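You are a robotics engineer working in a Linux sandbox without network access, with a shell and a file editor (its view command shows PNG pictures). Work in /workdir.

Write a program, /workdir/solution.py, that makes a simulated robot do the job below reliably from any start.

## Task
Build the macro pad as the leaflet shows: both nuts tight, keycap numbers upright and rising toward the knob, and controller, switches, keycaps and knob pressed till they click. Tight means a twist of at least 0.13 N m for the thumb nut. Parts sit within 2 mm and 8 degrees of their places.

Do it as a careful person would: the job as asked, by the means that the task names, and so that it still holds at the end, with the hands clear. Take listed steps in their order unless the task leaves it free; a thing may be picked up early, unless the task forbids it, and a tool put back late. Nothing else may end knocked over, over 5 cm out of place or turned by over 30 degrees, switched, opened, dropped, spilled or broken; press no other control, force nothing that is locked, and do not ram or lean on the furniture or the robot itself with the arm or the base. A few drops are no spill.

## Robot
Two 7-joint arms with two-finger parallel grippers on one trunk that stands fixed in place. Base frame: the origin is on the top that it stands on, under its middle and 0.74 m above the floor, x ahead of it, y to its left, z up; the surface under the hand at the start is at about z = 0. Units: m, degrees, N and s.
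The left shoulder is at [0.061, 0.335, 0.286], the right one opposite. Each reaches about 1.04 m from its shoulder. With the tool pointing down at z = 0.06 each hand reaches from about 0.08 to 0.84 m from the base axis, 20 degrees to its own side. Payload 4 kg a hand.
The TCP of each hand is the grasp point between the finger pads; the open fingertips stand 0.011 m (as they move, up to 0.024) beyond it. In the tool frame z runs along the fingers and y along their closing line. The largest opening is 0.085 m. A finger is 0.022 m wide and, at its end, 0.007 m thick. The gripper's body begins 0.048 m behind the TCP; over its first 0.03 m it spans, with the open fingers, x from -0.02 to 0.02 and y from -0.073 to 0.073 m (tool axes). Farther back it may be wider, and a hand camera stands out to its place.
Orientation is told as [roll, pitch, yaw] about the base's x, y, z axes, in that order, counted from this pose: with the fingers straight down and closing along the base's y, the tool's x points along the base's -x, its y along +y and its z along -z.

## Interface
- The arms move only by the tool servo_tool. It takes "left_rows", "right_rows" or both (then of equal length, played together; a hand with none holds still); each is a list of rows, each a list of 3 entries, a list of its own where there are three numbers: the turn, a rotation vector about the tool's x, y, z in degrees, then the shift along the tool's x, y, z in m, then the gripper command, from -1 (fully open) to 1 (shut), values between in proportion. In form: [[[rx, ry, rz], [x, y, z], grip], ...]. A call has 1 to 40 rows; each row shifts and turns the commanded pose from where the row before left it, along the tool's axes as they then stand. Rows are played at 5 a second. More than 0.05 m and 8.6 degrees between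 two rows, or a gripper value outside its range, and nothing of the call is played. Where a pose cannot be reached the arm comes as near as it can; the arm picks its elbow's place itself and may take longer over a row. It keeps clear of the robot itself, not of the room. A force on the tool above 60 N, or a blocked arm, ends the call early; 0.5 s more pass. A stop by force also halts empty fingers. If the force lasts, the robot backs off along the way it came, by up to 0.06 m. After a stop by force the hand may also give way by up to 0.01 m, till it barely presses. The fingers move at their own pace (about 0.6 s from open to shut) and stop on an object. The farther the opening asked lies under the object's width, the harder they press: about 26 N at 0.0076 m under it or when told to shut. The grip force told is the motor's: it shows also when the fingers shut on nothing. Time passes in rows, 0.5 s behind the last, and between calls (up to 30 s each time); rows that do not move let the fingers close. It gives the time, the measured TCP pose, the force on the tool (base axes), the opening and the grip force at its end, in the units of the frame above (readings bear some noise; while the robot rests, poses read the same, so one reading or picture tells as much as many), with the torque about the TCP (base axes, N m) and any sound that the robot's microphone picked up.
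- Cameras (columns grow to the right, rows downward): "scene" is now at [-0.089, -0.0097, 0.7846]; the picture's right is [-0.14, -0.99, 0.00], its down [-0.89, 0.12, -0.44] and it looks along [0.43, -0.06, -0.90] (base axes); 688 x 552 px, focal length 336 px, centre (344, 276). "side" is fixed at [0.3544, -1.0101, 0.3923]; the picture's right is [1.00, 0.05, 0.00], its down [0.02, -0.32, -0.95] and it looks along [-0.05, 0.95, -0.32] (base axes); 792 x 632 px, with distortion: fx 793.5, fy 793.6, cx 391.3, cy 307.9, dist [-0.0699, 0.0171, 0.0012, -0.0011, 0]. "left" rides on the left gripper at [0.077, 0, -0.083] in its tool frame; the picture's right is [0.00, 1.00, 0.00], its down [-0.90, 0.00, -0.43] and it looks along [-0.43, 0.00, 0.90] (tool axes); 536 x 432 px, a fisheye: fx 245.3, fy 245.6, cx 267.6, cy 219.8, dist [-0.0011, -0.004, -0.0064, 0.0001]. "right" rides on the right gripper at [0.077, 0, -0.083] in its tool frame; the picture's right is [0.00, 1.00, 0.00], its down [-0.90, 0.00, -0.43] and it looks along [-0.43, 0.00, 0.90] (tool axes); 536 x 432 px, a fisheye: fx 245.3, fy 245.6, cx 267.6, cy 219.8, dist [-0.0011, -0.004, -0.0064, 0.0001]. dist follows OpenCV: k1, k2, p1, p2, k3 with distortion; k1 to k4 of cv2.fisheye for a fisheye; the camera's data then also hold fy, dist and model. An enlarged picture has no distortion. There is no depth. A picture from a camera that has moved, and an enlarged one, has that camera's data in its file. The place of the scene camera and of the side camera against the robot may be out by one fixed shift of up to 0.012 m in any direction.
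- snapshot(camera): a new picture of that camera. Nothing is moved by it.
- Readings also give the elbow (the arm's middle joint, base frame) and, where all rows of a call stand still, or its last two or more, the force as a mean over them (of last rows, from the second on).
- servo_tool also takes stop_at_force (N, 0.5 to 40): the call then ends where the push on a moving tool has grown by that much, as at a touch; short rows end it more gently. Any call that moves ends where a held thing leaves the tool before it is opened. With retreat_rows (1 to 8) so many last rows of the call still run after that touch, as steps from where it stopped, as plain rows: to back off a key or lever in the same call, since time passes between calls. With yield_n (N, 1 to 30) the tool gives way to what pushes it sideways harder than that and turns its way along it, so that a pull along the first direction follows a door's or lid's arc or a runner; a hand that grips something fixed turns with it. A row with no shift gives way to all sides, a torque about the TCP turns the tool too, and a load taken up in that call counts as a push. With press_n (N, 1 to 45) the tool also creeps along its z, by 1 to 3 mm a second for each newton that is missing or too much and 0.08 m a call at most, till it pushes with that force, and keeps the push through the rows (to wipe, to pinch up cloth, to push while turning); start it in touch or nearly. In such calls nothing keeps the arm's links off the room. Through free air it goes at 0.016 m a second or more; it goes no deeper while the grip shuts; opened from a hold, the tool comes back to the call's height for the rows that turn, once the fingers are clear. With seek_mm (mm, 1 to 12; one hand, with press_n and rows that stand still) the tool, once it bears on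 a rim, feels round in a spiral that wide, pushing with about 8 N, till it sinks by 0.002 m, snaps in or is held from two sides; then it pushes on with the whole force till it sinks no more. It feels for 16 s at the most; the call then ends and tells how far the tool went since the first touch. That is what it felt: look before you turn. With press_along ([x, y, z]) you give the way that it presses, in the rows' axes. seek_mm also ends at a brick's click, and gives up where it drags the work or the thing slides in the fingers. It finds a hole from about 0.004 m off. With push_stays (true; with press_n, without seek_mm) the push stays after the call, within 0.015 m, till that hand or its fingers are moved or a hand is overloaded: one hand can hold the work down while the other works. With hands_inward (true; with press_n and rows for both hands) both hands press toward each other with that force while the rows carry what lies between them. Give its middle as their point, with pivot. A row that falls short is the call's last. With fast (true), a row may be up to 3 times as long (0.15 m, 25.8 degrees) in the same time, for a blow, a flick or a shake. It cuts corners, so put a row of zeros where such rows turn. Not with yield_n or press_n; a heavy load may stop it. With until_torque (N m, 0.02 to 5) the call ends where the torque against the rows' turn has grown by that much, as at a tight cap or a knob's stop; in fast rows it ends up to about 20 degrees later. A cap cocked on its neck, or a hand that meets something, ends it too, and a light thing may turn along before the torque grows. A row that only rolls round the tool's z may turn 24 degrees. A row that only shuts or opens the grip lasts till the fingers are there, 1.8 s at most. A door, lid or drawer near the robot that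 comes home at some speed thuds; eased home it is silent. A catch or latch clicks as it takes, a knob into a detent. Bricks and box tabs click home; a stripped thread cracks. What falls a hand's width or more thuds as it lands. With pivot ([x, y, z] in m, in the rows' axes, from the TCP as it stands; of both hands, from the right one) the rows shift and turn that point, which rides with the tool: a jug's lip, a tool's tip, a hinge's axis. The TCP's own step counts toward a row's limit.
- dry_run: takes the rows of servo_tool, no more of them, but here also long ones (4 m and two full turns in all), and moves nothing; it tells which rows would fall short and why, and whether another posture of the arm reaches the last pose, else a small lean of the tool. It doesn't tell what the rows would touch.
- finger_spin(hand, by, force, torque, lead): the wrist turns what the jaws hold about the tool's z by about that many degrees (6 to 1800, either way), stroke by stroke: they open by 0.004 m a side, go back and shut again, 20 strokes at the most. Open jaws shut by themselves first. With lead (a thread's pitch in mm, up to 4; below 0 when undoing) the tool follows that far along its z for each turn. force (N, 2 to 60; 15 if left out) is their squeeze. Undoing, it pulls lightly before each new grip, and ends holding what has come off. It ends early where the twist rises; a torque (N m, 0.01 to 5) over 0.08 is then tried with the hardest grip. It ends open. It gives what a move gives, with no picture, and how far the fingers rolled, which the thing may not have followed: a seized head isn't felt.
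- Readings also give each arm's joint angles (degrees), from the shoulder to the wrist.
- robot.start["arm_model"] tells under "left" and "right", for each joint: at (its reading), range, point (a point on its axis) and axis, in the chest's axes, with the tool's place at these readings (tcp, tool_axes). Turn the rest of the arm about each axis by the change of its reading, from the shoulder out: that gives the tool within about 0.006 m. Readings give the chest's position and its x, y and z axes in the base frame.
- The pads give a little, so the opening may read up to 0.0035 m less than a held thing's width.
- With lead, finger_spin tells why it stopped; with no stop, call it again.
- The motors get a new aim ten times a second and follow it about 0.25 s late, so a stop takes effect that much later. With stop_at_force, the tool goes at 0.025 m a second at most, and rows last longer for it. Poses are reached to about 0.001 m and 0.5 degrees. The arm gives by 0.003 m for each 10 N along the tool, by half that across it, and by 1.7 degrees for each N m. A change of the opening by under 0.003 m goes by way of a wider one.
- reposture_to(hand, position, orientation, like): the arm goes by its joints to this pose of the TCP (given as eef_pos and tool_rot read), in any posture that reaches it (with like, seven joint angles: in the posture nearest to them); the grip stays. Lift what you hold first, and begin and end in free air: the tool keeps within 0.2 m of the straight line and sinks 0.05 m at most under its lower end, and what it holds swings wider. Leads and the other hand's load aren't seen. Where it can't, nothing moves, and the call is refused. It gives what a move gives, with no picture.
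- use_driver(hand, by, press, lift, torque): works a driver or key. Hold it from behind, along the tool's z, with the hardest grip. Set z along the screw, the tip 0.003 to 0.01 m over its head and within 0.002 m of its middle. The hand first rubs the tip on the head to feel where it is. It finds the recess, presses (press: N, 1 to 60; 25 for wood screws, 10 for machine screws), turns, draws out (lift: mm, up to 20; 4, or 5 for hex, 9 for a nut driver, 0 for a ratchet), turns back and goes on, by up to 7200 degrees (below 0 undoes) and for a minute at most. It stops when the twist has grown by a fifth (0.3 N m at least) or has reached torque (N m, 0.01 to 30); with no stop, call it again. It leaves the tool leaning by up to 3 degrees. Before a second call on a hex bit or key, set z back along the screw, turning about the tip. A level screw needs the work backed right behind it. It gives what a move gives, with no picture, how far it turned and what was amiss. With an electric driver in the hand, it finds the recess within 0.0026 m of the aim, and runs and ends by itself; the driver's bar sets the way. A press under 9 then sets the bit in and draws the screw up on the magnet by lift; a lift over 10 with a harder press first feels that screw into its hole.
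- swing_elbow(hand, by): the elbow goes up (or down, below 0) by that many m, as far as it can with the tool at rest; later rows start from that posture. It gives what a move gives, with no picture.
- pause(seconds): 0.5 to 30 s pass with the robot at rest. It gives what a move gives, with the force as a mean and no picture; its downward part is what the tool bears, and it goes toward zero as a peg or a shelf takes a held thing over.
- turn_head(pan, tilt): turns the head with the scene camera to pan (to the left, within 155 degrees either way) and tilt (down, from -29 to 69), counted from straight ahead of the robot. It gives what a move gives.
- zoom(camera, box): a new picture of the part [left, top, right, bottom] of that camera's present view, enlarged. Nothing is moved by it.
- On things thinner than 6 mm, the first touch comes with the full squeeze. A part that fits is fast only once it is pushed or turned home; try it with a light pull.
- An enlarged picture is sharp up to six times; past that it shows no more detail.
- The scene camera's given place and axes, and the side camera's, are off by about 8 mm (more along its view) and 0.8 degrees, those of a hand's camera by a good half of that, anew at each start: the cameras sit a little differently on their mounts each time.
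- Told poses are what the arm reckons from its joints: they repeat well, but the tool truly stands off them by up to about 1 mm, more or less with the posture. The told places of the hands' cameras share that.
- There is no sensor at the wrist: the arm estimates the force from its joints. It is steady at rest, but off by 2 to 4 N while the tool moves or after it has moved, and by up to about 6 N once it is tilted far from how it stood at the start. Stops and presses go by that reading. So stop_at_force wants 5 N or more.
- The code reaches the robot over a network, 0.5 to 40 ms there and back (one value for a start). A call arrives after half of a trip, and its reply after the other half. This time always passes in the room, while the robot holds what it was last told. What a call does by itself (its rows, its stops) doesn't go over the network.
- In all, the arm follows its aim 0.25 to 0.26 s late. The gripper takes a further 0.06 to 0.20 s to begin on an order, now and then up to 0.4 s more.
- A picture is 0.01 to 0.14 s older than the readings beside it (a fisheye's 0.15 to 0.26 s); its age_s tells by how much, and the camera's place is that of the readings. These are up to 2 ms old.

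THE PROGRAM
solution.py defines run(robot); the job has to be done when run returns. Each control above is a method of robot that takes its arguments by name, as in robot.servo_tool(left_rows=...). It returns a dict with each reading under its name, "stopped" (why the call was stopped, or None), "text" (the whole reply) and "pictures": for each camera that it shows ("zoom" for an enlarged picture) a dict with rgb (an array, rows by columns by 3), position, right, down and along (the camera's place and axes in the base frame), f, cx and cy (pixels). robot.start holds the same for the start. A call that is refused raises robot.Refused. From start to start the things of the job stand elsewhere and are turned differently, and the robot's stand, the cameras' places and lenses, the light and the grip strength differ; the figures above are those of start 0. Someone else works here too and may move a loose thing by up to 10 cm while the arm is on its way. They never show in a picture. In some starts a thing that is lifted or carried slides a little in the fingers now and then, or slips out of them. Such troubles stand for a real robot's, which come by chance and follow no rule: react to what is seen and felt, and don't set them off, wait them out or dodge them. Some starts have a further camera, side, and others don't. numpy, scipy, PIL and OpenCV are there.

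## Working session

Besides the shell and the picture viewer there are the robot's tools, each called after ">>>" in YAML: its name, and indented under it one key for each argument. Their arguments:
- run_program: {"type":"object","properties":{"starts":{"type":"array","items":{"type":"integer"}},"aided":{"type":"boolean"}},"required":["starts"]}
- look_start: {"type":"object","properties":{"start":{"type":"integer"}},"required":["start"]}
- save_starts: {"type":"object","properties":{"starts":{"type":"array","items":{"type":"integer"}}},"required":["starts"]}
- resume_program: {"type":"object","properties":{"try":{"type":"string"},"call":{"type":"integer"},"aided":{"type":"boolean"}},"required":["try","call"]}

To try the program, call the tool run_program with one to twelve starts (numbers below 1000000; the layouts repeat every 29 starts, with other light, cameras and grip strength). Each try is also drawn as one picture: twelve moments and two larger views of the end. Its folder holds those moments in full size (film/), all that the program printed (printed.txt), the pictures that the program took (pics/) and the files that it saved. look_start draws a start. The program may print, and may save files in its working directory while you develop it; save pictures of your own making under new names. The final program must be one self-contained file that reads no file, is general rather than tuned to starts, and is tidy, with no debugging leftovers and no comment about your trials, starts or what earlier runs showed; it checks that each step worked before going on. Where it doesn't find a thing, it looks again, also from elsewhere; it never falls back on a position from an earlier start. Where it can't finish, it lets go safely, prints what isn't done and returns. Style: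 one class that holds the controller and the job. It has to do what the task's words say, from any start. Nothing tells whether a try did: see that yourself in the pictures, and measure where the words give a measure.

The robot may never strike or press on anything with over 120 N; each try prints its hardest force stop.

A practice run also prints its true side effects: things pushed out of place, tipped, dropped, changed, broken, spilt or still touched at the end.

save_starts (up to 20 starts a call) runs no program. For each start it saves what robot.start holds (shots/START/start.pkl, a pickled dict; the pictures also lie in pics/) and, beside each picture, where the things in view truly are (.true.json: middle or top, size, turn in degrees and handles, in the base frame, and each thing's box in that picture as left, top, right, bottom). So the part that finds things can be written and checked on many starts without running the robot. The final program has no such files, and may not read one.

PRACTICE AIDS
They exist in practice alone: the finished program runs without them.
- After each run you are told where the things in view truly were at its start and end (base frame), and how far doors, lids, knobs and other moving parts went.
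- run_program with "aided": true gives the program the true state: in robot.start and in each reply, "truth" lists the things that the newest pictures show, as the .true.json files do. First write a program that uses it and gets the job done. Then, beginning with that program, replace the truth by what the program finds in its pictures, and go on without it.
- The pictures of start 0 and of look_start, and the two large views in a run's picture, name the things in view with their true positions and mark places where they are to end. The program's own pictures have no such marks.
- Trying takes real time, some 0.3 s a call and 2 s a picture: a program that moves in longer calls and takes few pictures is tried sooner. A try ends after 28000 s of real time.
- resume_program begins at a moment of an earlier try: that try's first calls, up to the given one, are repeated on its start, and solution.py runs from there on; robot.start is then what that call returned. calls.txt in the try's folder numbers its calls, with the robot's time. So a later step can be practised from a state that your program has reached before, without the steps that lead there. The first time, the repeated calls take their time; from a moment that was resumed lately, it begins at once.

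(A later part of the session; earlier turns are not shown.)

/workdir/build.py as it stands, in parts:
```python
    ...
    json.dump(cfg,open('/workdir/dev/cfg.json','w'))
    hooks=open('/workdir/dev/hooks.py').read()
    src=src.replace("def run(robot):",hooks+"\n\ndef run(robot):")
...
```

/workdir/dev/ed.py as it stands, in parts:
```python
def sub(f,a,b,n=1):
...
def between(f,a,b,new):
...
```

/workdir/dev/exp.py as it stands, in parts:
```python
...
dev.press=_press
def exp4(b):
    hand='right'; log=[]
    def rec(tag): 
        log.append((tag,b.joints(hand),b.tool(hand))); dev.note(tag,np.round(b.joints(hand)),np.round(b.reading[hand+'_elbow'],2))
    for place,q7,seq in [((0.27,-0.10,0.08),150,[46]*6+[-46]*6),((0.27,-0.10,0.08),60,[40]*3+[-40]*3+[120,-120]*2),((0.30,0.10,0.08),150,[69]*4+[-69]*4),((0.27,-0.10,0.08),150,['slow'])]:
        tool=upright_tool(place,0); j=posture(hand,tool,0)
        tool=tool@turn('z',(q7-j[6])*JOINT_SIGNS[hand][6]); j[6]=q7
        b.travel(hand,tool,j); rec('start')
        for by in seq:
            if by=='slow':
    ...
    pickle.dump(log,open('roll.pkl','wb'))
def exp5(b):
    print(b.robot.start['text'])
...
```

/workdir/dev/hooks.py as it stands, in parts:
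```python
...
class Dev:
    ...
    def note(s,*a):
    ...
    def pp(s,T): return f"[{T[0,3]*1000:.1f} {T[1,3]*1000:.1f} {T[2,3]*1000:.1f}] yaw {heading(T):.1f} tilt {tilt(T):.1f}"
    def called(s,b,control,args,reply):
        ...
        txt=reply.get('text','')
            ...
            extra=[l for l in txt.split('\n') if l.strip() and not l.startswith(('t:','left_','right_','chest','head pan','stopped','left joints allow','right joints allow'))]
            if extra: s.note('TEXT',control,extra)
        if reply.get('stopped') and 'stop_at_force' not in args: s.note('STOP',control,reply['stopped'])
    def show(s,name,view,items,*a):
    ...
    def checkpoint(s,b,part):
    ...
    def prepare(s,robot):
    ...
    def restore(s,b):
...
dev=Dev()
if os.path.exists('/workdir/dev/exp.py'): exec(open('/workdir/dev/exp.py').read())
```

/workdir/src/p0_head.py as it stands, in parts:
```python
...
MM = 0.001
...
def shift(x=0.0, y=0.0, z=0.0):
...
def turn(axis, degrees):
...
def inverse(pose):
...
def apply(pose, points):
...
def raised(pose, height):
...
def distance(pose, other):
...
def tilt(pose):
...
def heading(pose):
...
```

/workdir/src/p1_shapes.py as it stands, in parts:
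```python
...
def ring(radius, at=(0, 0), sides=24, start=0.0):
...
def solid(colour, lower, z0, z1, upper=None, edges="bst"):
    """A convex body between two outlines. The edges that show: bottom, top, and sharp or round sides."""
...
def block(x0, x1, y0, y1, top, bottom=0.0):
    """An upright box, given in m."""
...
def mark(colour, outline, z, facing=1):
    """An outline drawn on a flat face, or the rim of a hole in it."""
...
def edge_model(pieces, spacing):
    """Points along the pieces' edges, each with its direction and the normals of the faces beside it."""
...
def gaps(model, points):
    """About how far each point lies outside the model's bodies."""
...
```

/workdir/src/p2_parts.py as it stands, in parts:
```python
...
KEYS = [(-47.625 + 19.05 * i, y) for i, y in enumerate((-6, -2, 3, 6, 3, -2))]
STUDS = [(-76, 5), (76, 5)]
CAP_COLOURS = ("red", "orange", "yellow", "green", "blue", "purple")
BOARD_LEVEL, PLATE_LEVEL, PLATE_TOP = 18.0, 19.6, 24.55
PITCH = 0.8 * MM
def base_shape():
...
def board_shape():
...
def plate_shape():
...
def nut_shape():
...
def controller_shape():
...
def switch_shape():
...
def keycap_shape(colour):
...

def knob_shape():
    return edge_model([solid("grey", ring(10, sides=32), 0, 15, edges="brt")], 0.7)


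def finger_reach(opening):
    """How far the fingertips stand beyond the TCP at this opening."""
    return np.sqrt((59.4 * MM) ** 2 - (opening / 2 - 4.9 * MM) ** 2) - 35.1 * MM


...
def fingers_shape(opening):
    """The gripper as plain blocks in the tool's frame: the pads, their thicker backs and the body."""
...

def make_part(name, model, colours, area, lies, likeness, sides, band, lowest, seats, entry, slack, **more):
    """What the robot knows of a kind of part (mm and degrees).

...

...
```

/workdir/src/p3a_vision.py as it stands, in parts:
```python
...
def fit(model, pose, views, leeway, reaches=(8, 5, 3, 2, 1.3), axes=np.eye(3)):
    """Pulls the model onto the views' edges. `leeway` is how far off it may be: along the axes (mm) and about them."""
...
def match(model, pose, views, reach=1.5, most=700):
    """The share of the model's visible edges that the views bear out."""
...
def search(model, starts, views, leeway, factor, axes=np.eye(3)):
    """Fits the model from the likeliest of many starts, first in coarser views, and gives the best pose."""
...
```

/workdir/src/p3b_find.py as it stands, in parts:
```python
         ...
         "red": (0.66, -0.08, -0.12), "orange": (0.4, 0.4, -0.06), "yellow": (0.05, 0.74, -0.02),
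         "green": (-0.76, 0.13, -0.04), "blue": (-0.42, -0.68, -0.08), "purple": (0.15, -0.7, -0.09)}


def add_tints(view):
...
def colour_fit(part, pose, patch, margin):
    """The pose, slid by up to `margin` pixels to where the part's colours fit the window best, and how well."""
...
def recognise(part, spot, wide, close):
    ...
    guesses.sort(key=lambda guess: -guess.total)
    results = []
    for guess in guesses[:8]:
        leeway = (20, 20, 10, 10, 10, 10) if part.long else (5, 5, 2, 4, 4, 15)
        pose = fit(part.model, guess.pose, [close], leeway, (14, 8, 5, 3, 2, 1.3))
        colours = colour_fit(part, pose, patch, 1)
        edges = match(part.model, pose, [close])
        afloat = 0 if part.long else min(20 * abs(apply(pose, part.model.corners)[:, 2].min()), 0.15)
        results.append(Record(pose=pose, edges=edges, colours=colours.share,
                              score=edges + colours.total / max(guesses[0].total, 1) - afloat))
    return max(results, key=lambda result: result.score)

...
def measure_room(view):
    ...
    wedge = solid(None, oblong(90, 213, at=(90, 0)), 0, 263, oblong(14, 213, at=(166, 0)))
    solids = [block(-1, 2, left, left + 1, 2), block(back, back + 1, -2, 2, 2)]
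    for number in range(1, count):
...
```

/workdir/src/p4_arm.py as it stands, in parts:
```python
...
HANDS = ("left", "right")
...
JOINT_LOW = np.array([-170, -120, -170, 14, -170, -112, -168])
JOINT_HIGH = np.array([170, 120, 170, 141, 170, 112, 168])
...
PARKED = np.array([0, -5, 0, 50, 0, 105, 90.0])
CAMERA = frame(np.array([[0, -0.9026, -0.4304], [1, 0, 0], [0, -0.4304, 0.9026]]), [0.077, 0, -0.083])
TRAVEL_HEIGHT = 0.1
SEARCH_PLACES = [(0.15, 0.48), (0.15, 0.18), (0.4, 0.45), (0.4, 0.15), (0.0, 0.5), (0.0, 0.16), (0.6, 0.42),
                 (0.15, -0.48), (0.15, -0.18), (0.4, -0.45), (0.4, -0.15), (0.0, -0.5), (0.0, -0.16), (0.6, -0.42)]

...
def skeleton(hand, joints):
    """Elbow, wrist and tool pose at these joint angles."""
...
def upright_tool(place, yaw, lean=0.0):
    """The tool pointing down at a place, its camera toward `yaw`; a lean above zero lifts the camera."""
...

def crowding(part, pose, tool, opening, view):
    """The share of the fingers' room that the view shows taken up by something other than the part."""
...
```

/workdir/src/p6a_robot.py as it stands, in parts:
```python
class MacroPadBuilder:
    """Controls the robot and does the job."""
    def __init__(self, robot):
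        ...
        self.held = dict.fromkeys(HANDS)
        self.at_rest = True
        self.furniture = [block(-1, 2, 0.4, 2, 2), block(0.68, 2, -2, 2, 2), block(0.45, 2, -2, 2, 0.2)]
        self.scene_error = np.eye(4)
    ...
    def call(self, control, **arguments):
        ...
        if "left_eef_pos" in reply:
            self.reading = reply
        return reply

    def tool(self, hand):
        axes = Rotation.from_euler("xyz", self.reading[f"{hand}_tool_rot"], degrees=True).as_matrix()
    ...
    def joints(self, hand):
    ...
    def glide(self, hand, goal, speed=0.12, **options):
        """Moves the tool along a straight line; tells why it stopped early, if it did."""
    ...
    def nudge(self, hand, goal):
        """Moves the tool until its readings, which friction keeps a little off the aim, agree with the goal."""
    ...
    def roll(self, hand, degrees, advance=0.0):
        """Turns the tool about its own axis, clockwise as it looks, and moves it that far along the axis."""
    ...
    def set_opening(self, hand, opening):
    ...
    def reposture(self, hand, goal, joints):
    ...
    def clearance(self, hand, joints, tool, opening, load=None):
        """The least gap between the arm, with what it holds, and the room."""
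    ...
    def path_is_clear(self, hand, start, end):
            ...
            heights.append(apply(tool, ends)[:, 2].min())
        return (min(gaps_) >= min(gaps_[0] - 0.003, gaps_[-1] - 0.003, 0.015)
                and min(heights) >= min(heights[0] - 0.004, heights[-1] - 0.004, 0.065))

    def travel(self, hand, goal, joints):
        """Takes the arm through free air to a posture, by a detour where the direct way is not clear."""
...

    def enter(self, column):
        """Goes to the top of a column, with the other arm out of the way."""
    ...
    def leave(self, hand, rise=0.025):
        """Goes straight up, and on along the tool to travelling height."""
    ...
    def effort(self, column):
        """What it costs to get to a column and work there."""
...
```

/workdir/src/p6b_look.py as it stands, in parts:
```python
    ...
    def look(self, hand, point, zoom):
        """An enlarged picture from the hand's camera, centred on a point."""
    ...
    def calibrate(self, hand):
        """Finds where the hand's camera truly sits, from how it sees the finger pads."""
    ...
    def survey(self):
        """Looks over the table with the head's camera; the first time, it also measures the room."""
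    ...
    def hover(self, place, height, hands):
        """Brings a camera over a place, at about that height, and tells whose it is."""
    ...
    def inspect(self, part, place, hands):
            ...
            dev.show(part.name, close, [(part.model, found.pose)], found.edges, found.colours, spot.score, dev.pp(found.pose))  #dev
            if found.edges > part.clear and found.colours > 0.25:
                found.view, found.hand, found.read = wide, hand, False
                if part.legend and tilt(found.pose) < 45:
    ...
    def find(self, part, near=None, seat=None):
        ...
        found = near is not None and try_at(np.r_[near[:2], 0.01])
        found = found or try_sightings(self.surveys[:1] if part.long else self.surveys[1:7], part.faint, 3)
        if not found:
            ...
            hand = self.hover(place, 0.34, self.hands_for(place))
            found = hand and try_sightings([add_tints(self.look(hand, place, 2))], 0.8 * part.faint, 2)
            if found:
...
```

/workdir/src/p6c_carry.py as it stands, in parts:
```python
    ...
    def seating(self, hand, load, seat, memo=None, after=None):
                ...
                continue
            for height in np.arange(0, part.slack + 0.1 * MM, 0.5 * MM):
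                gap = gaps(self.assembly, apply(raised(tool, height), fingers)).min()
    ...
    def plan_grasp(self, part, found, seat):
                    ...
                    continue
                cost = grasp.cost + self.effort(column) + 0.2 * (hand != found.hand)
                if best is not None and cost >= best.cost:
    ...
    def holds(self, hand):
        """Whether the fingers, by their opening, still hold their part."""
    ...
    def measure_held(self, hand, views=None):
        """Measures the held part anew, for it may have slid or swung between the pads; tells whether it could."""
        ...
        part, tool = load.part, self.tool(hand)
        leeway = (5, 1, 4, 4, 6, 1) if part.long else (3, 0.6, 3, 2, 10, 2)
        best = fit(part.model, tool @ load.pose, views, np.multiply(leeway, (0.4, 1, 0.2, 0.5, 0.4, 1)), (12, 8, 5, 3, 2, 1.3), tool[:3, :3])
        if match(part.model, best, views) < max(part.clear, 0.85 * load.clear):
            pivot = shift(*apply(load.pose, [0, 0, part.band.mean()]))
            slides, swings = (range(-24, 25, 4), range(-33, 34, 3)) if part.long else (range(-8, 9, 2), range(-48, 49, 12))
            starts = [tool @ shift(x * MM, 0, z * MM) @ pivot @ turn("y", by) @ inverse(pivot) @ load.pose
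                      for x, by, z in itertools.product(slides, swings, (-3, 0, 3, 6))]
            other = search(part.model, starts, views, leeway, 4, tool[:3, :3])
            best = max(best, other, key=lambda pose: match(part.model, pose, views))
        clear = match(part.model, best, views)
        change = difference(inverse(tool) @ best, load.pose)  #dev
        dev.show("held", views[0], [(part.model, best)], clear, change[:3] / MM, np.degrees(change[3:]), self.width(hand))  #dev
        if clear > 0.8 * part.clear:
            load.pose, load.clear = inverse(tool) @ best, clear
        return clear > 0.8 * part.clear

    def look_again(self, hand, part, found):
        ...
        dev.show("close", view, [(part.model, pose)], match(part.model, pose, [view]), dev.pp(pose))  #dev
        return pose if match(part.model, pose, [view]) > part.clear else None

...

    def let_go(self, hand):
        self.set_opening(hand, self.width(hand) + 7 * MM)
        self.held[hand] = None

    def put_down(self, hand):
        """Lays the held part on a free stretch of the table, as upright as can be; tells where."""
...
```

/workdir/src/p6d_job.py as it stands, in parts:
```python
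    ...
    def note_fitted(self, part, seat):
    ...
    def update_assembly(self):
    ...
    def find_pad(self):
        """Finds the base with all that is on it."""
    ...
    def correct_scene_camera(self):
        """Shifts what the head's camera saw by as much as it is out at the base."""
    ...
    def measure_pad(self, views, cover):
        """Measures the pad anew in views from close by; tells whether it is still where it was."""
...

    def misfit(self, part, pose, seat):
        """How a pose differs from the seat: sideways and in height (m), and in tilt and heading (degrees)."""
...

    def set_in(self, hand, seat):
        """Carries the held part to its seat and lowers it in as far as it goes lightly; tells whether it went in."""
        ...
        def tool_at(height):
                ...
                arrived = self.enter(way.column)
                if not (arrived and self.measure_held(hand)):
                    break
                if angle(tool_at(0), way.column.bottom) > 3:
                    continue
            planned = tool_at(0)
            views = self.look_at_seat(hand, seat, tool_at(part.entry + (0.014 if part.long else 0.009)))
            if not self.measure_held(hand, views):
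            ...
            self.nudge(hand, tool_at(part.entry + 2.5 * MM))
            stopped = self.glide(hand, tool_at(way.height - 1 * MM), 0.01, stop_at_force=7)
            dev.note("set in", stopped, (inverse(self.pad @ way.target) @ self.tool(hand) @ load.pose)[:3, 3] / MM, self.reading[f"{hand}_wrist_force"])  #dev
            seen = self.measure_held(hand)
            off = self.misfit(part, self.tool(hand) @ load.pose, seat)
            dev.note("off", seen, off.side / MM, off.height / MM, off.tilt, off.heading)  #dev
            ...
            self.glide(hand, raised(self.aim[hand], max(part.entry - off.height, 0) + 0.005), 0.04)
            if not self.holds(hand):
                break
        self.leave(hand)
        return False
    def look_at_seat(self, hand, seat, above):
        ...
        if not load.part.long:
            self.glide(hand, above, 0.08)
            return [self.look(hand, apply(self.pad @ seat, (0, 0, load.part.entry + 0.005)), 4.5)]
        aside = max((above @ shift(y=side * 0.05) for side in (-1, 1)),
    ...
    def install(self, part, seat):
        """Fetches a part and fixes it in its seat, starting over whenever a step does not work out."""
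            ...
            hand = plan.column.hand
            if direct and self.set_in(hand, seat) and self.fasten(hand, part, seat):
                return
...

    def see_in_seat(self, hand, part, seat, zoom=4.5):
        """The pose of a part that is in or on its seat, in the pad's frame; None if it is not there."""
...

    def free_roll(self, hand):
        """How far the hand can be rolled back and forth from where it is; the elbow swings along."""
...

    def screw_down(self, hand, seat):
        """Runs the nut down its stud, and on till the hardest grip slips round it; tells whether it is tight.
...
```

```bash
cd /workdir; cat > /tmp/e1.py <<'EOF'
exec(open('/workdir/dev/ed.py').read())
P='src/p2_parts.py'
between(P,'def knob_shape','def finger_reach','''def knob_shape():
    return edge_model([solid(None, ring(10), 0, 15, edges="brt"), solid("grey", ring(10), 15, 16, ring(9), edges="t"),
                       mark(None, ring(3.2, sides=16), 0, -1)], 0.7)


''')
between(P,'def make_part',None,'''def make_part(name, model, colours, area, lies, likeness, sides, band, lowest, seats, entry, slack, top, **more):
    """What the robot knows of a kind of part (mm and degrees).

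    colours, area: how it shows from above. lies: how it can rest, as (heading of the tilt's axis, tilt).
    likeness: the turn after which its shape is the same. sides: the headings across which it may be gripped,
    each with half the width and half the length of the face. band: the heights between which the pads hold it.
    lowest: how low on it the fingertips may be. entry: how far above its seat it first meets it.
    slack: the least and the most that it may be above its seat when let go. top: where to press on it.
    taper: how its faces slope. clear: the share of its edges that a picture must show.
    started: the height under which it is surely in its seat.
    """
    restings = [turn("x", by) @ turn("z", -about) for about, by in lies]
    restings = [raised(pose, -apply(pose, model.corners)[:, 2].min()) for pose in restings]
    low, high = model.corners.min(0), model.corners.max(0)
    usual = dict(long=False, round=False, legend=False, clicks=False, taper=0, clear=0.45, started=(entry - 1) * MM)
    return Record(**{**usual, **more}, name=name, model=model, colours=colours, area=area, restings=restings,
                  likeness=likeness, sides=sides, band=np.multiply(band, MM), lowest=lowest * MM,
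                  middle=(low + high) / 2, radius=np.linalg.norm(high - low) / 2, entry=entry * MM,
                  seats=[shift(*np.multiply(seat, MM)) for seat in seats], slack=np.multiply(slack, MM),
                  top=np.multiply(top, MM))


def make_kit():
    flat = dict(long=True, clear=0.55, started=6 * MM)
    return Record(
        base=make_part("base", base_shape(), ("dark", "yellow"), 15700, [(0, 0)], 360,
                       [(90, 30, 12)], (1, 10), 1, [], 0, (0, 0), (0, 0, 11), **flat),
        board=make_part("board", board_shape(), ("green",), 11000, [(0, 0)], 360,
                        [(90, 22, 30)], (0, 1.6), -4, [(0, 0, BOARD_LEVEL)], 16, (-1, 4), (0, 0, 1.6), **flat),
        plate=make_part("plate", plate_shape(), ("grey",), 7600, [(0, 0)], 360,
                        [(90, 22, 30)], (0, 5), 0.8, [(0, 0, PLATE_LEVEL)], 14.4, (-1, 4), (0, -10, 5), **flat),
        nut=make_part("nut", nut_shape(), ("yellow",), 260, [(0, 0), (11.25, 90), (0, 180)], 22.5,
                      [(by, 8.83, 1.7) for by in np.arange(11.25, 180, 22.5)], (2.5, 11.5), 2.5,
                      [(*at, PLATE_TOP) for at in STUDS], 9.5, (0, 4), (0, 0, 12), round=True, started=6.5 * MM),
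        controller=make_part("controller", controller_shape(), ("blue",), 480,
                             [(0, 0), (0, 180), (90, 101), (270, 101)], 360, [(0, 9, 15)], (4.5, 8), 4,
                             [(-112, 0, BOARD_LEVEL + 2.6)], 4, (1.5, 2), (0, -2, 9), clicks=True),
        switch=make_part("switch", switch_shape(), ("grey", "red"), 250,
                         [(0, by) for by in (0, 31.3, 74, 110, 136)], 90, [(0, 7.8, 7), (90, 7.8, 7)], (0, 1), -2.2,
                         [(*at, PLATE_TOP) for at in KEYS], 8, (2, 4), (0, 0, 10.25),
                         clicks=True, taper=11.8, started=5 * MM),
        caps=[make_part(f"keycap F{i + 1}", keycap_shape(colour), (colour,), 330, [(0, 0), (0, 97.8), (0, 180)], 90,
                        [(0, 9, 7), (90, 9, 7)], (1, 11.7), 2, [(*KEYS[i], PLATE_TOP + 6.5)], 4, (1.5, 2),
                        (0, 0, 11.7), clicks=True, taper=7.8, legend=True)
              for i, colour in enumerate(CAP_COLOURS)],
        knob=make_part("knob", knob_shape(), ("grey",), 260, [(0, 0), (0, 90), (0, 180)], 15,
                       [(by, 9.9, 1.3) for by in np.arange(7.5, 180, 15)], (1, 15), 3,
                       [(112, 0, BOARD_LEVEL + 10)], 12, (4, 5), (0, 0, 16), clicks=True, round=True, clear=0.4))
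''')
P='src/p3b_find.py'
sub(P,'''    results = []
    for guess in guesses[:8]:
        leeway = (20, 20, 10, 10, 10, 10) if part.long else (5, 5, 2, 4, 4, 15)
        pose = fit(part.model, guess.pose, [close], leeway, (14, 8, 5, 3, 2, 1.3))
        colours = colour_fit(part, pose, patch, 1)
        edges = match(part.model, pose, [close])
        afloat = 0 if part.long else min(20 * abs(apply(pose, part.model.corners)[:, 2].min()), 0.15)
        results.append(Record(pose=pose, edges=edges, colours=colours.share,
''','''    results = []
    for guess, support in itertools.product(guesses[:8], [0] if part.long else SUPPORTS):
        leeway = (20, 20, 10, 10, 10, 10) if part.long else (5, 5, 2, 4, 4, 15)
        sight = close.pose[:3, 3] - guess.pose[:3, 3]
        pose = fit(part.model, shift(*sight * support / sight[2]) @ guess.pose, [close], leeway, (14, 8, 5, 3, 2, 1.3))
        colours = colour_fit(part, pose, patch, 1)
        edges = match(part.model, pose, [close])
        afloat = 0 if part.long else min(20 * abs(apply(pose, part.model.corners)[:, 2].min()), 0.08)
        results.append(Record(pose=pose, edges=edges, colours=colours.share, patch=patch,
''')
sub(P,'''"purple": (0.15, -0.7, -0.09)}
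''','''"purple": (0.15, -0.7, -0.09)}
SUPPORTS = (0, 0.01, 0.022)  # the heights at which a small part may lie: on the table, on a tray, on the pad
''')
sub(P,"block(back, back + 1, -2, 2, 2)]","block(back - 0.02, back + 1, -2, 2, 2)]")
P='src/p6a_robot.py'
sub(P,'''        self.at_rest = True
''','''        self.at_rest, self.clicked = True, False
''')
sub(P,'''            self.reading = reply
''','''            self.reading = reply
        sounds = "".join(line for line in reply["text"].splitlines() if line.startswith("heard:"))
        self.clicked = (self.clicked or "snap" in sounds or "click" in sounds) and "pop" not in sounds
''')
between(P,'    def travel(self','    def enter(self','''    def routes(self, hand, start, end, seed):
        """Ways through free air between two postures, each as the postures on the way; the plainer ones first."""
        if self.path_is_clear(hand, start, end):
            yield []
        chance, firsts, lasts = np.random.default_rng(seed), [], []
        for i in range(300):
            spread = np.array([30, 15, 8, 20, 10, 15, 60]) * (0.2 + i / 150 + seed / 4)
            via = start + (end - start) * chance.uniform(0.2, 0.8) + [0, -10, 0, 0, 0, 5, 0] + chance.normal(0, spread)
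            via = np.clip(via, JOINT_LOW, JOINT_HIGH)
            tool = skeleton(hand, via)[2]
            if tool[2, 3] > TRAVEL_HEIGHT and self.clearance(hand, via, tool, self.width(hand), self.held[hand]) > 0.022:
                first, last = self.path_is_clear(hand, start, via), self.path_is_clear(hand, via, end)
                if first and last:
                    yield [via]
                firsts, lasts = firsts + [via] * first, lasts + [via] * last
        for pair in itertools.product(firsts[:12], lasts[:12]):
            if self.path_is_clear(hand, *pair):
                yield list(pair)

    def travel(self, hand, goal, joints):
        """Takes the arm through free air to a posture, by a detour where the direct way is not clear."""
        if np.abs(joints - self.joints(hand)).max() < 8 and distance(goal, self.aim[hand]) < 0.06:
            return self.glide(hand, goal) is None
        for attempt in range(5):
            route = next(itertools.islice(self.routes(hand, self.joints(hand), joints, attempt), attempt > 0, None), None)
            if route is None:
                break
            try:
                dev.note("via", *np.round(route)) if route else None  #dev
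                stopped = any(self.reposture(hand, skeleton(hand, via)[2], via) for via in route)
                return not (stopped or self.reposture(hand, goal, joints))
            except self.robot.Refused as refusal:  #dev
                dev.note("refused", np.round(self.joints(hand)), np.round(joints), refusal)  #dev
                continue  #dev
            except self.robot.Refused:
                continue
        dev.note("no path", np.round(self.joints(hand)), np.round(joints))  #dev
        return False

    def is_parked(self, hand):
        return np.abs(self.joints(hand) - PARKED)[:6].max() < 12

    def park(self, hand):
        for _ in range(3):
            if self.is_parked(hand) or self.travel(hand, skeleton(hand, PARKED)[2], PARKED):
                return
            self.glide(hand, self.aim[hand] @ shift(z=-0.05))
        raise RuntimeError(f"the {hand} arm finds no way to its parking place")

''')
sub(P,"        return (min(gaps_) >= min(gaps_[0] - 0.003, gaps_[-1] - 0.003, 0.015)\n                and","        return bool(min(gaps_) >= min(gaps_[0] - 0.003, gaps_[-1] - 0.003, 0.015)\n                    and")
P='src/p6b_look.py'
sub(P,'''            if found.edges > part.clear and found.colours > 0.25:
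''','''            rivals = [colour_fit(cap, found.pose, found.patch, 1).share for cap in self.kit.caps if part.legend]
            dev.note("rivals", rivals) if rivals else None  #dev
            if found.edges > part.clear and found.colours >= max([0.25, *rivals]):
''')
sub(P,'part.faint, 3)','0.35, 3)',2)
sub(P,'0.8 * part.faint','0.28')
P='src/p6c_carry.py'
sub(P,'np.arange(0, part.slack + 0.1 * MM, 0.5 * MM)','np.arange(max(part.slack[0], 0), part.slack[1] + 0.1 * MM, 0.5 * MM)')
sub(P,"0.2 * (hand != found.hand)","0.4 * (hand != found.hand)")
sub(P,'''        best = fit(part.model, tool @ load.pose, views, np.multiply(leeway, (0.4, 1, 0.2, 0.5, 0.4, 1)), (12, 8, 5, 3, 2, 1.3), tool[:3, :3])
        if match(part.model, best, views) < max(part.clear, 0.85 * load.clear):
            pivot = shift(*apply(load.pose, [0, 0, part.band.mean()]))
            slides, swings = (range(-24, 25, 4), range(-33, 34, 3)) if part.long else (range(-8, 9, 2), range(-48, 49, 12))
            starts = [tool @ shift(x * MM, 0, z * MM) @ pivot @ turn("y", by) @ inverse(pivot) @ load.pose
                      for x, by, z in itertools.product(slides, swings, (-3, 0, 3, 6))]
''','''        pivot = shift(*apply(load.pose, [0, 0, part.band.mean()]))
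        rocked = [turn("x", by) @ inverse(pivot) @ load.pose for by in {0, part.taper, -part.taper}]
        near = np.multiply(leeway, (0.4, 1, 0.2, 0.5, 0.4, 1))
        best = max((fit(part.model, tool @ pivot @ pose, views, near, (12, 8, 5, 3, 2, 1.3), tool[:3, :3])
                    for pose in rocked), key=lambda pose: match(part.model, pose, views))
        if match(part.model, best, views) < max(0.55, 0.85 * load.clear):
            slides, swings = (range(-24, 25, 4), range(-33, 34, 3)) if part.long else (range(-8, 9, 2), range(-48, 49, 12))
            starts = [tool @ shift(x * MM, 0, z * MM) @ pivot @ turn("y", by) @ pose
                      for x, by, z, pose in itertools.product(slides, swings, (-3, 0, 3, 6), rocked)]
''')
sub(P,"(3, 0.6, 3, 2, 10, 2)","(3, 0.6, 3, 5, 10, 2)")
sub(P,"if clear > 0.8 * part.clear:","if clear > 0.85 * part.clear:")
sub(P,"return clear > 0.8 * part.clear","return clear > 0.85 * part.clear")
sub(P,"return pose if match(part.model, pose, [view]) > part.clear else None","return pose if match(part.model, pose, [view]) > 0.85 * part.clear else None")
sub(P,'''    def let_go(self, hand):
        self.set_opening(hand, self.width(hand) + 7 * MM)
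        self.held[hand] = None
''','''    def let_go(self, hand):
        if self.held[hand]:
            self.set_opening(hand, self.width(hand) + 6 * MM)
            self.held[hand] = None
''')
P='src/p6d_job.py'
between(P,'    def misfit(self','    def set_in(self','''    def height_in_seat(self, part, pose, seat):
        """How high above its seat a part is, given its pose in the pad's frame; None if it is beside it or askew."""
        own, step = inverse(seat) @ pose, 360 if part.legend else part.likeness
        skew = 0 if part.round else abs((heading(own) + step / 2) % step - step / 2)
        dev.note("off", own[:3, 3] / MM, tilt(own), skew)  #dev
        straight = np.linalg.norm(own[:2, 3]) < 1.8 * MM and max(tilt(own), skew) < (3 if part.long else 8)
        return own[2, 3] if straight else None

''')
sub(P,'''            stopped = self.glide(hand, tool_at(way.height - 1 * MM), 0.01, stop_at_force=7)
''','''            self.clicked = False
            stopped = self.glide(hand, tool_at(way.height + min(part.slack[0], 0)), 0.01, stop_at_force=7)
''')
between(P,'            seen = self.measure_held(hand)\n','            if not self.holds(hand):\n                break\n        self.leave','''            self.measure_held(hand)
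            height = self.height_in_seat(part, inverse(self.pad) @ self.tool(hand) @ load.pose, seat)
            if self.clicked or height is not None and height < part.started:
                return True
            self.glide(hand, raised(self.aim[hand], max(part.entry - (height or 0), 0) + 0.005), 0.04)
''')
sub(P,"            self.glide(hand, above, 0.08)\n","            self.glide(hand, raised(above, 0.018))\n            self.glide(hand, above, stop_at_force=10)\n")
sub(P,"if direct and self.set_in(hand, seat) and self.fasten(hand, part, seat):","if direct and (self.set_in(hand, seat) or not self.holds(hand)) and self.fasten(hand, part, seat):")
between(P,'    def see_in_seat(self','    def free_roll(self','''    def see_in_seat(self, hand, part, seat):
        """The pose of a part that is in or on its seat, in the pad's frame; None if it is not there."""
        places = [(x * MM, y * MM, 0) for x, y in STUDS] if part.long else [part.middle]
        views = [self.look(hand, apply(self.pad @ seat, place), 4.5) for place in places]
        if not self.measure_pad(views, (part.model, self.pad @ seat @ shift(z=part.entry / 4))):
            return None
        for view in views:
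            view.covers = view.covers[:1]
        headings = np.arange(0, part.likeness, 7.5) if part.round else [0]
        starts = [self.pad @ raised(seat, height) @ turn("z", by)
                  for height in np.arange(0, part.entry, MM) for by in headings]
        pose = search(part.model, starts, views, (0.4, 0.4, 2, 1.5, 1.5, 6), 3)
        clear = match(part.model, pose, views)
        dev.show("seated", views[-1], [(part.model, pose)], clear, dev.pp(inverse(self.pad @ seat) @ pose))  #dev
        return inverse(self.pad) @ pose if clear > 0.8 * part.clear else None

''')
between(P,'    def screw_down(self',None,'''    def reach_for(self, hand, tools, opening):
        """Goes to just above the handiest of some tool poses over the pad, each with a cost; gives its column."""
        options = []
        for other in (hand, HANDS[hand == "left"]):
            columns = [(self.column(other, tool, opening, 0.015), cost) for tool, cost in tools]
            options += [(self.effort(column) + cost + (other != hand), column) for column, cost in columns if column]
        for _, column in sorted(options, key=lambda option: option[0])[:3]:
            self.glide(hand, raised(self.aim[hand], max(column.near[2, 3] - self.aim[hand][2, 3], 0)), 0.08)
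            self.opening[column.hand] = opening
            beside = column.hand == hand and np.abs(column.joints - self.joints(hand)).max() < 40
            if not beside:
                self.leave(hand, 0)
            if beside or self.enter(column):
                self.glide(column.hand, column.near, 0.08)
                return column
        raise RuntimeError("neither hand reaches the pad")

    def screw_down(self, hand, seat):
        """Runs the nut down its stud, and on till the hardest grip slips round it; tells whether it is tight.

        The nut looks the same every 22.5 degrees. Each stroke is half of that off a whole number of these,
        so the next picture shows whether the nut went along.
        """
        nut, width, stuck = self.kit.nut, 17.7 * MM, 0
        pose = inverse(self.pad) @ self.tool(hand) @ self.held[hand].pose if self.holds(hand) else seat
        for _ in range(100):
            back, forth = self.free_roll(hand)
            dev.note("roll", back, forth, self.joints(hand))  #dev
            regrip = not self.holds(hand) or back < -30 and forth < min(turns_left(pose, seat), 100)
            if regrip:
                self.held[hand] = None
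                self.set_opening(hand, width + 8 * MM)
                self.roll(hand, back)
                pose, forth = self.see_in_seat(hand, nut, seat), self.free_roll(hand)[1]
                if pose is None:
                    return False
                place = apply(self.pad @ pose, (0, 0, 4.5 * MM + finger_reach(width)))
                self.nudge(hand, upright_tool(place, heading(self.aim[hand])))
                self.set_opening(hand, 0)
                self.held[hand] = Record(part=nut, pose=inverse(self.tool(hand)) @ self.pad @ pose, width=width)
                self.glide(hand, raised(self.aim[hand], -MM))
            by, before = (min(turns_left(pose, seat), forth) - 11.25) // 22.5 * 22.5 + 11.25, pose
            if by < 30 or self.roll(hand, by, by / 360 * PITCH):
                return False
            pose = self.see_in_seat(hand, nut, seat)
            if pose is None or not self.holds(hand):
                return False
            turned = abs((heading(pose) - heading(before) + 11.25) % 22.5 - 11.25)
            stuck = stuck + (0.5 if regrip else 1) if turned < 4 and before[2, 3] - seat[2, 3] < 1.2 * MM else 0
            dev.note("stroke", by, (pose[2, 3] - seat[2, 3]) / MM, turned, self.width(hand) / MM, self.reading[f"{hand}_wrist_force"], heading(self.pad))  #dev
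            if stuck >= 2:
                return True
        return False

    def press(self, hand, part, seat, hard):
        """Presses on a part with the shut fingers, till it clicks if it is one that does; tells with which hand."""
        top, tips, tools = apply(self.pad @ seat, part.top), fingers_shape(0).points, []
        for by, lean in itertools.product(range(0, 360, 30), (0, 15, -15, 30, 45)):
            tool = upright_tool((0, 0, 0), heading(self.pad) + by, lean)
            tool = shift(*(top - apply(tool, (-7.4 * MM * np.sign(lean), 0, finger_reach(0))))) @ tool
            gap = gaps(self.assembly, apply(inverse(self.pad) @ tool, tips[tips[:, 2] > 0])).min()
            tools.append((raised(tool, part.slack[1] + 2 * MM), 0.02 * abs(lean) + 0.3 * max(2 - gap / MM, 0)))
        column = self.reach_for(hand, tools, 0)
        self.nudge(column.hand, column.bottom)
        for force in ((18, 30) if hard else (18,)) if part.clicks else (8,):
            depth = part.slack[1] + 2 * MM + force * ARM_GIVE
            self.glide(column.hand, raised(column.bottom, -depth), 0.015, stop_at_force=force + 8)
            dev.note("press", force, (self.tool(column.hand)[2, 3] - column.bottom[2, 3] + part.slack[1]) / MM + 2, self.reading[f"{column.hand}_wrist_force"])  #dev
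            if self.clicked:
                break
        self.glide(column.hand, column.near, 0.08)
        return column.hand

    def fasten(self, hand, part, seat):
        """Fixes a part that has been set, or has fallen, into its seat; tells whether it then sits as it should."""
        nut, in_seat = part is self.kit.nut, self.holds(hand)
        for attempt in range(5):
            if nut and in_seat and attempt:
                place = apply(self.pad @ seat, (0, 0, 0.034))
                hand = self.reach_for(hand, [(upright_tool(place, by), 0) for by in range(0, 360, 30)], 0.026).hand
            fixed = in_seat and (not nut or self.screw_down(hand, seat))
            self.let_go(hand)
            if in_seat and not nut and not self.clicked and (part.clicks or attempt):
                hand = self.press(hand, part, seat, attempt > 0)
            if part.clicks and self.clicked:
                self.leave(hand, 0.015)
                self.note_fitted(part, seat)
                return True
            if in_seat:
                self.glide(hand, raised(self.aim[hand], 0.025), 0.08)
            else:
                self.leave(hand, 0)
                hand = self.hover(apply(self.pad, seat[:3, 3]), 0.17, [hand, HANDS[hand == "left"]]) or hand
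            self.set_opening(hand, 0.05)
            pose = self.see_in_seat(hand, part, seat)
            height = None if pose is None else self.height_in_seat(part, pose, seat)
            in_seat = height is not None and height < part.entry - (not part.clicks) * 2 * MM
            if not in_seat or fixed and height < 1.3 * MM and (attempt > 1 or not part.clicks):
                break
        self.leave(hand, 0)
        if in_seat and fixed and height < 1.3 * MM:
            self.note_fitted(part, seat @ turn("z", part.round * heading(pose)))
            return True
        return False

    # ------------------------------------------------------------ the job

    def steps(self):
        kit = self.kit
        parts = [kit.board, kit.plate, kit.nut, kit.controller, kit.switch, *kit.caps, kit.knob]
        return [(part, seat) for part in parts for seat in part.seats]

    def build(self):
        if self.pad is None:
            for hand in HANDS:
                self.park(hand)
                self.calibrate(hand)
            self.survey()
            self.update_assembly()
            self.find_pad()
            self.correct_scene_camera()
        for part, seat in self.steps()[len(self.fitted):]:
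            dev.checkpoint(self, part)  #dev
            self.install(part, seat)
        dev.checkpoint(self, None)  #dev

    def withdraw(self):
        """Lays down whatever is still held and takes both hands away from the table."""
        for hand in HANDS:
            if self.holds(hand):
                self.leave(hand)
                self.put_down(hand)
            self.leave(hand, 0)
            self.park(hand)

    def run(self):
        for work in (self.build, self.withdraw):
            try:
                work()
            except (RuntimeError, self.robot.Refused) as trouble:
                print(f"Cannot go on: {trouble}.")
        left = [part.name for part, _ in self.steps()[len(self.fitted):]]
        print(f"Not fitted: {', '.join(left)}." if left else "The macro pad is built.")


def run(robot):
    dev.prepare(robot)  #dev
    builder = MacroPadBuilder(robot)
    dev.restore(builder)  #dev
    builder.run()
''')
P='src/p4_arm.py'
sub(P,"TRAVEL_HEIGHT = 0.1\n","TRAVEL_HEIGHT = 0.1\nARM_GIVE = 0.3 * MM  # along the tool, for each N\n")
sub(P,"def crowding(",'''def turns_left(pose, seat):
    """By how many degrees a nut can surely still be turned, but at least a short stroke."""
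    return max((pose[2, 3] - seat[2, 3] - 0.4 * MM) / PITCH * 360, 57)


def crowding(''')
EOF
python3 /tmp/e1.py && python3 build.py state=/workdir/runs/016_start2/state_678.pkl; python3 - <<'EOF'
s=open('/workdir/dev/exp.py').read()
i=s.index('def exp4'); j=s.index('def exp5')
open('/workdir/dev/exp.py','w').write(s[j:])
h=open('/workdir/dev/hooks.py').read()
h=h.replace("""if extra: s.note('TEXT',control,extra)""","""extra=[l for l in extra if not l.startswith('stops so far')]
            if extra: s.note('TEXT',control,extra)""")
h=h.replace("s.note('STOP',control,reply['stopped'])","s.note('STOP',control,reply['stopped'][:110],[(b.tool(h)[:3,3],b.joints(h)) for h in HANDS])")
open('/workdir/dev/hooks.py','w').write(h)
EOF
python3 build.py state=/workdir/runs/016_start2/state_678.pkl
```

```text
1707 lines
1708 lines
```

>>> resume_program:
  try: "016_start2"
  call: 678

```text
start 2: the program ran to its end; ended at 1471 s after 572 calls; force stops 0; side effects: none; picture: runs/019_start2/film.png
truly, at the start (base frame, m): macro pad base middle [0.269, -0.031, 0.017], turned -89.0 degrees; circuit board middle [0.39, 0.079, 0.023], turned -90.0 degrees; switch plate middle [0.353, -0.165, 0.014], turned -90.0 degrees; thumb nut middle [0.38, -0.402, 0.006], turned 149.0 degrees; thumb nut middle [0.094, -0.075, 0.006], turned -163.0 degrees; blue controller middle [0.203, 0.372, 0.006], turned -133.0 degrees; key switch middle [0.131, -0.124, 0.008], turned -101.0 degrees; key switch middle [0.2, 0.103, 0.008], turned 51.0 degrees; key switch middle [0.352, 0.229, 0.008], turned 49.0 degrees; key switch middle [0.162, 0.139, 0.008], turned 2.0 degrees; key switch middle [0.169, -0.035, 0.008], turned 113.0 degrees; key switch middle [0.199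, 0.051, 0.008], turned 45.0 degrees; red keycap middle [0.326, -0.303, 0.006], turned -67.0 degrees; orange keycap middle [0.385, -0.305, 0.006], turned 6.0 degrees; yellow keycap middle [0.193, -0.358, 0.006], turned -113.0 degrees; green keycap middle [0.463, -0.342, 0.006], turned -71.0 degrees
truly, at the end (base frame, m): macro pad base middle [0.266, -0.026, 0.017], turned -87.0 degrees; circuit board middle [0.266, -0.026, 0.029], turned -87.0 degrees; switch plate middle [0.266, -0.026, 0.022], turned -87.0 degrees; thumb nut middle [0.274, -0.102, 0.03], turned -177.0 degrees; thumb nut middle [0.267, 0.05, 0.03], turned -153.0 degrees; blue controller middle [0.261, 0.086, 0.026], turned -87.0 degrees; key switch middle [0.273, -0.035, 0.026], turned 93.0 degrees; key switch middle [0.27, -0.055, 0.026], turned 92.0 degrees; key switch middle [0.266, -0.074, 0.026], turned -87.0 degrees; key switch middle [0.258, 0.021, 0.026], turned -87.0 degrees; key switch middle [0.263, 0.002, 0.026], turned -87.0 degrees; key switch middle [0.269, -0.017, 0.026], turned -86.0 degrees; red keycap middle [0.258, 0.021, 0.037], turned -87.0 degrees; orange keycap middle [0.263, 0.002, 0.037], turned -87.0 degrees; yellow keycap middle [0.193, -0.358, 0.006], turned -113.0 degrees; green keycap middle [0.463, -0.342, 0.006], turned -71.0 degrees
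Cannot go on: the keycap F3 is nowhere to be seen.
Not fitted: keycap F3, keycap F4, keycap F5, keycap F6, knob.
```

```bash
cd /workdir; grep -v '_pad' runs/019_start2/log.txt | cut -c1-150 | sed -n '1,125p'
```

```text
c678 t0 r0 ===== 8 switch
c682 t814 r5 682_switch 0.701 0.671 0.787 [131.2 -124.5 8.2] yaw 168.6 tilt 30.3
c682 t814 r5 grasp left (0 258.569 30) 0.002 0.782 0.224 1.067 0.012 [68 26 0 135 69 -17 -39]
c686 t823 r11 686_close 0.726 [131.1 -124.3 7.9] yaw 168.5 tilt 30.5
c688 t826 r13 down None [0.11 -0.28 0.56] (-0.500 -0.600 2.400)
c689 t827 r14 shut 0.015 29.200 (-0.800 -0.900 2.400)
c694 t831 r20 694_held 0.701 [0.18 -0.06 -0.53] [-2.80 0.13 -0.03] 0.015
c694 t831 r20 seating 0.204 0.004 0.018 [62 31 0 108 4 40 21] 177.196
c694 t831 r20 refused [68 26 0 134 70 -18 -39] [62 31 0 108 4 40 21] it found no way there; nothing moved
c694 t831 r20 via [76 21 -4 129 39 13 7]
c694 t831 r20 refused [68 26 0 134 70 -18 -39] [62 31 0 108 4 40 21] it found no way there; nothing moved
c694 t831 r20 via [55 13 -13 141 55 5 15]
c694 t831 r21 refused [68 26 0 134 70 -18 -39] [62 31 0 108 4 40 21] it found no way there; nothing moved
c694 t831 r21 via [81 21 5 59 30 17 -91]
c694 t831 r21 refused [68 26 0 134 70 -18 -39] [62 31 0 108 4 40 21] it found no way there; nothing moved
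c694 t831 r21 via [73 24 15 123 29 2 168]
c694 t831 r21 refused [68 26 0 134 70 -18 -39] [62 31 0 108 4 40 21] it found no way there; nothing moved
c694 t831 r21 no path [68 26 0 134 70 -18 -39] [62 31 0 108 4 40 21]
c696 t832 r24 no path [62 22 -7 133 89 -14 -58] [61 52 0 74 15 83 23]
c696 t832 r25 no path [62 22 -7 133 89 -14 -58] [62 54 0 69 14 86 23]
c696 t832 r26 no path [62 22 -7 133 89 -14 -58] [51 54 0 70 5 88 7]
c696 t832 r27 no path [62 22 -7 133 89 -14 -58] [63 56 0 64 14 89 23]
c696 t832 r27 no path [62 22 -7 133 89 -14 -58] [50 52 0 74 5 86 8]
c696 t832 r28 no path [62 22 -7 133 89 -14 -58] [72 51 0 76 24 77 38]
c696 t832 r29 no path [62 22 -7 133 89 -14 -58] [49 50 0 78 6 84 9]
c696 t832 r30 no path [62 22 -7 133 89 -14 -58] [47 48 0 82 7 81 10]
c696 t832 r31 no path [62 22 -7 133 89 -14 -58] [46 47 0 85 8 79 11]
c696 t832 r32 no path [62 22 -7 133 89 -14 -58] [69 50 40 91 -16 77 35]
c696 t832 r33 no path [62 22 -7 133 89 -14 -58] [68 49 41 95 -15 75 37]
c696 t832 r34 no path [62 22 -7 133 89 -14 -58] [75 49 20 85 -14 82 8]
c696 t832 r35 no path [62 22 -7 133 89 -14 -58] [66 59 0 57 26 85 47]
c696 t832 r36 no path [62 22 -7 133 89 -14 -58] [67 47 0 85 38 59 60]
c696 t832 r37 no path [62 22 -7 133 89 -14 -58] [77 55 0 67 7 89 11]
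c696 t832 r38 no path [62 22 -7 133 89 -14 -58] [41 47 -42 102 19 74 -32]
c696 t832 r38 no path [62 22 -7 133 89 -14 -58] [45 48 20 86 -13 81 9]
c696 t832 r39 no path [62 22 -7 133 89 -14 -58] [61 53 0 72 -16 84 -25]
c696 t832 r40 no path [62 22 -7 133 89 -14 -58] [68 49 0 81 37 61 61]
c696 t832 r41 no path [62 22 -7 133 89 -14 -58] [68 51 0 76 36 63 62]
c696 t832 r42 no path [62 22 -7 133 89 -14 -58] [75 48 0 82 8 81 11]
c696 t832 r43 no path [62 22 -7 133 89 -14 -58] [78 48 20 87 -15 81 7]
c696 t832 r44 no path [62 22 -7 133 89 -14 -58] [59 54 0 70 -15 86 -24]
c696 t832 r44 no path [62 22 -7 133 89 -14 -58] [60 56 0 65 -15 88 -26]
c696 t832 r45 no path [62 22 -7 133 89 -14 -58] [43 48 -41 98 19 75 -32]
c696 t832 r46 no path [62 22 -7 133 89 -14 -58] [12 50 -40 93 20 79 -29]
c696 t832 r47 no path [62 22 -7 133 89 -14 -58] [45 50 -41 94 18 77 -32]
c696 t832 r47 no path [62 22 -7 133 89 -14 -58] [67 62 0 50 25 88 48]
c696 t832 r48 no path [62 22 -7 133 89 -14 -58] [62 55 0 67 -16 86 -27]
c696 t832 r49 no path [62 22 -7 133 89 -14 -58] [57 51 -39 89 28 84 -15]
c696 t832 r50 no path [62 22 -7 133 89 -14 -58] [47 51 -40 90 18 79 -32]
c696 t832 r51 no path [62 22 -7 133 89 -14 -58] [69 53 0 71 35 66 63]
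c696 t832 r51 no path [62 22 -7 133 89 -14 -58] [17 48 -41 98 32 81 -13]
c696 t832 r52 no path [62 22 -7 133 89 -14 -58] [88 53 70 124 -54 86 18]
c696 t832 r53 no path [62 22 -7 133 89 -14 -58] [66 50 40 91 -15 76 37]
c696 t832 r54 no path [62 22 -7 133 89 -14 -58] [63 57 64 103 -47 91 21]
c696 t832 r55 no path [62 22 -7 133 89 -14 -58] [66 71 0 30 26 99 53]
c696 t832 r55 no path [62 22 -7 133 89 -14 -58] [44 50 -40 93 19 79 -30]
c696 t832 r56 via [64 23 -3 115 36 43 -15]
c696 t832 r86 refused [62 22 -7 133 89 -14 -58] [67 38 0 106 -4 68 -4] it found no way there; nothing moved
c696 t832 r86 via [59 11 -6 126 62 23 -15]
c696 t832 r86 refused [62 22 -7 133 89 -14 -58] [67 38 0 106 -4 68 -4] it found no way there; nothing moved
c696 t832 r86 via [53 26 -7 124 18 59 1]
c696 t832 r87 refused [62 22 -7 133 89 -14 -58] [67 38 0 106 -4 68 -4] it found no way there; nothing moved
c696 t832 r87 via [19 10 -7 126 56 7 -142]
c696 t832 r87 refused [62 22 -7 133 89 -14 -58] [67 38 0 106 -4 68 -4] it found no way there; nothing moved
c696 t832 r87 via [77 5 10 94 6 89 -29]
c696 t832 r87 refused [62 22 -7 133 89 -14 -58] [67 38 0 106 -4 68 -4] it found no way there; nothing moved
c696 t832 r87 no path [62 22 -7 133 89 -14 -58] [67 38 0 106 -4 68 -4]
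c696 t832 r88 no path [62 22 -7 133 89 -14 -58] [54 49 41 97 -22 78 26]
c696 t832 r89 no path [62 22 -7 133 89 -14 -58] [67 65 0 43 25 92 49]
c696 t832 r89 via [46 14 -3 120 26 22 -48]
c696 t832 r91 refused [62 22 -7 133 89 -14 -58] [46 30 0 127 -29 51 -22] it found no way there; nothing moved
c696 t832 r91 via [41 17 -6 127 5 38 -47]
c696 t832 r91 refused [62 22 -7 133 89 -14 -58] [46 30 0 127 -29 51 -22] it found no way there; nothing moved
c696 t832 r91 via [64 15 -11 116 38 31 -19]
c696 t832 r92 refused [62 22 -7 133 89 -14 -58] [46 30 0 127 -29 51 -22] it found no way there; nothing moved
c696 t832 r92 via [73 10 -11 130 18 51 8]
c696 t832 r92 refused [62 22 -7 133 89 -14 -58] [46 30 0 127 -29 51 -22] it found no way there; nothing moved
c696 t832 r92 via [62 -1 10 109 -13 77 -42]
c696 t832 r92 refused [62 22 -7 133 89 -14 -58] [46 30 0 127 -29 51 -22] it found no way there; nothing moved
c696 t832 r92 no path [62 22 -7 133 89 -14 -58] [46 30 0 127 -29 51 -22]
c696 t832 r93 no path [62 22 -7 133 89 -14 -58] [89 53 69 121 -55 87 14]
c696 t832 r94 no path [62 22 -7 133 89 -14 -58] [65 56 65 106 -47 90 22]
c696 t832 r94 via [58 20 -3 122 28 37 -22]
c696 t832 r95 refused [62 22 -7 133 89 -14 -58] [57 33 0 118 -16 59 -15] it found no way there; nothing moved
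c696 t832 r95 via [57 10 -6 129 58 21 -18]
c696 t832 r96 refused [62 22 -7 133 89 -14 -58] [57 33 0 118 -16 59 -15] it found no way there; nothing moved
c696 t832 r96 via [34 2 -17 141 16 59 -28]
c696 t832 r96 refused [62 22 -7 133 89 -14 -58] [57 33 0 118 -16 59 -15] it found no way there; nothing moved
c696 t832 r96 via [63 17 2 128 48 61 63]
c696 t832 r96 refused [62 22 -7 133 89 -14 -58] [57 33 0 118 -16 59 -15] it found no way there; nothing moved
c696 t832 r96 via [70 1 10 103 -3 83 -37]
c696 t832 r96 refused [62 22 -7 133 89 -14 -58] [57 33 0 118 -16 59 -15] it found no way there; nothing moved
c696 t832 r96 no path [62 22 -7 133 89 -14 -58] [57 33 0 118 -16 59 -15]
c696 t832 r97 no path [62 22 -7 133 89 -14 -58] [70 58 0 60 33 72 66]
c696 t832 r98 no path [62 22 -7 133 89 -14 -58] [39 47 -42 100 20 75 -30]
c696 t832 r99 no path [62 22 -7 133 89 -14 -58] [71 56 0 64 -6 91 -10]
c696 t832 r100 no path [62 22 -7 133 89 -14 -58] [65 50 41 94 -14 74 39]
c696 t832 r100 no path [62 22 -7 133 89 -14 -58] [61 58 0 59 -16 91 -27]
c696 t832 r101 no path [62 22 -7 133 89 -14 -58] [68 69 0 34 25 97 51]
c696 t832 r102 no path [62 22 -7 133 89 -14 -58] [71 61 0 54 33 75 68]
c696 t832 r103 no path [62 22 -7 133 89 -14 -58] [63 57 0 62 -17 89 -28]
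c696 t832 r103 no path [62 22 -7 133 89 -14 -58] [41 49 -41 97 20 77 -30]
c696 t832 r103 via [70 23 -3 115 42 43 -8]
c696 t832 r111 refused [62 22 -7 133 89 -14 -58] [77 38 0 106 7 68 8] it found no way there; nothing moved
c696 t832 r111 via [62 11 -6 125 65 23 -12]
c696 t832 r111 refused [62 22 -7 133 89 -14 -58] [77 38 0 106 7 68 8] it found no way there; nothing moved
c696 t832 r112 via [61 26 -7 124 27 58 11]
c696 t832 r112 refused [62 22 -7 133 89 -14 -58] [77 38 0 106 7 68 8] it found no way there; nothing moved
c696 t832 r112 via [24 10 -7 126 60 6 -137]
c696 t832 r112 refused [62 22 -7 133 89 -14 -58] [77 38 0 106 7 68 8] it found no way there; nothing moved
c696 t832 r112 via [85 5 10 94 14 89 -20]
c696 t832 r112 refused [62 22 -7 133 89 -14 -58] [77 38 0 106 7 68 8] it found no way there; nothing moved
c696 t832 r112 no path [62 22 -7 133 89 -14 -58] [77 38 0 106 7 68 8]
c696 t832 r113 no path [62 22 -7 133 89 -14 -58] [71 49 -41 94 51 81 17]
c696 t832 r113 via [60 20 -3 124 27 37 -22]
c696 t832 r114 refused [62 22 -7 133 89 -14 -58] [59 32 0 120 -18 57 -16] it found no way there; nothing moved
c696 t832 r114 via [57 9 -6 130 58 20 -18]
c696 t832 r114 refused [62 22 -7 133 89 -14 -58] [59 32 0 120 -18 57 -16] it found no way there; nothing moved
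c696 t832 r114 via [36 2 -17 141 15 58 -29]
c696 t832 r115 refused [62 22 -7 133 89 -14 -58] [59 32 0 120 -18 57 -16] it found no way there; nothing moved
c696 t832 r115 via [65 17 2 130 46 60 62]
c696 t832 r115 refused [62 22 -7 133 89 -14 -58] [59 32 0 120 -18 57 -16] it found no way there; nothing moved
c696 t832 r115 via [72 1 10 104 -4 81 -38]
c696 t832 r115 refused [62 22 -7 133 89 -14 -58] [59 32 0 120 -18 57 -16] it found no way there; nothing moved
c696 t832 r115 no path [62 22 -7 133 89 -14 -58] [59 32 0 120 -18 57 -16]
```

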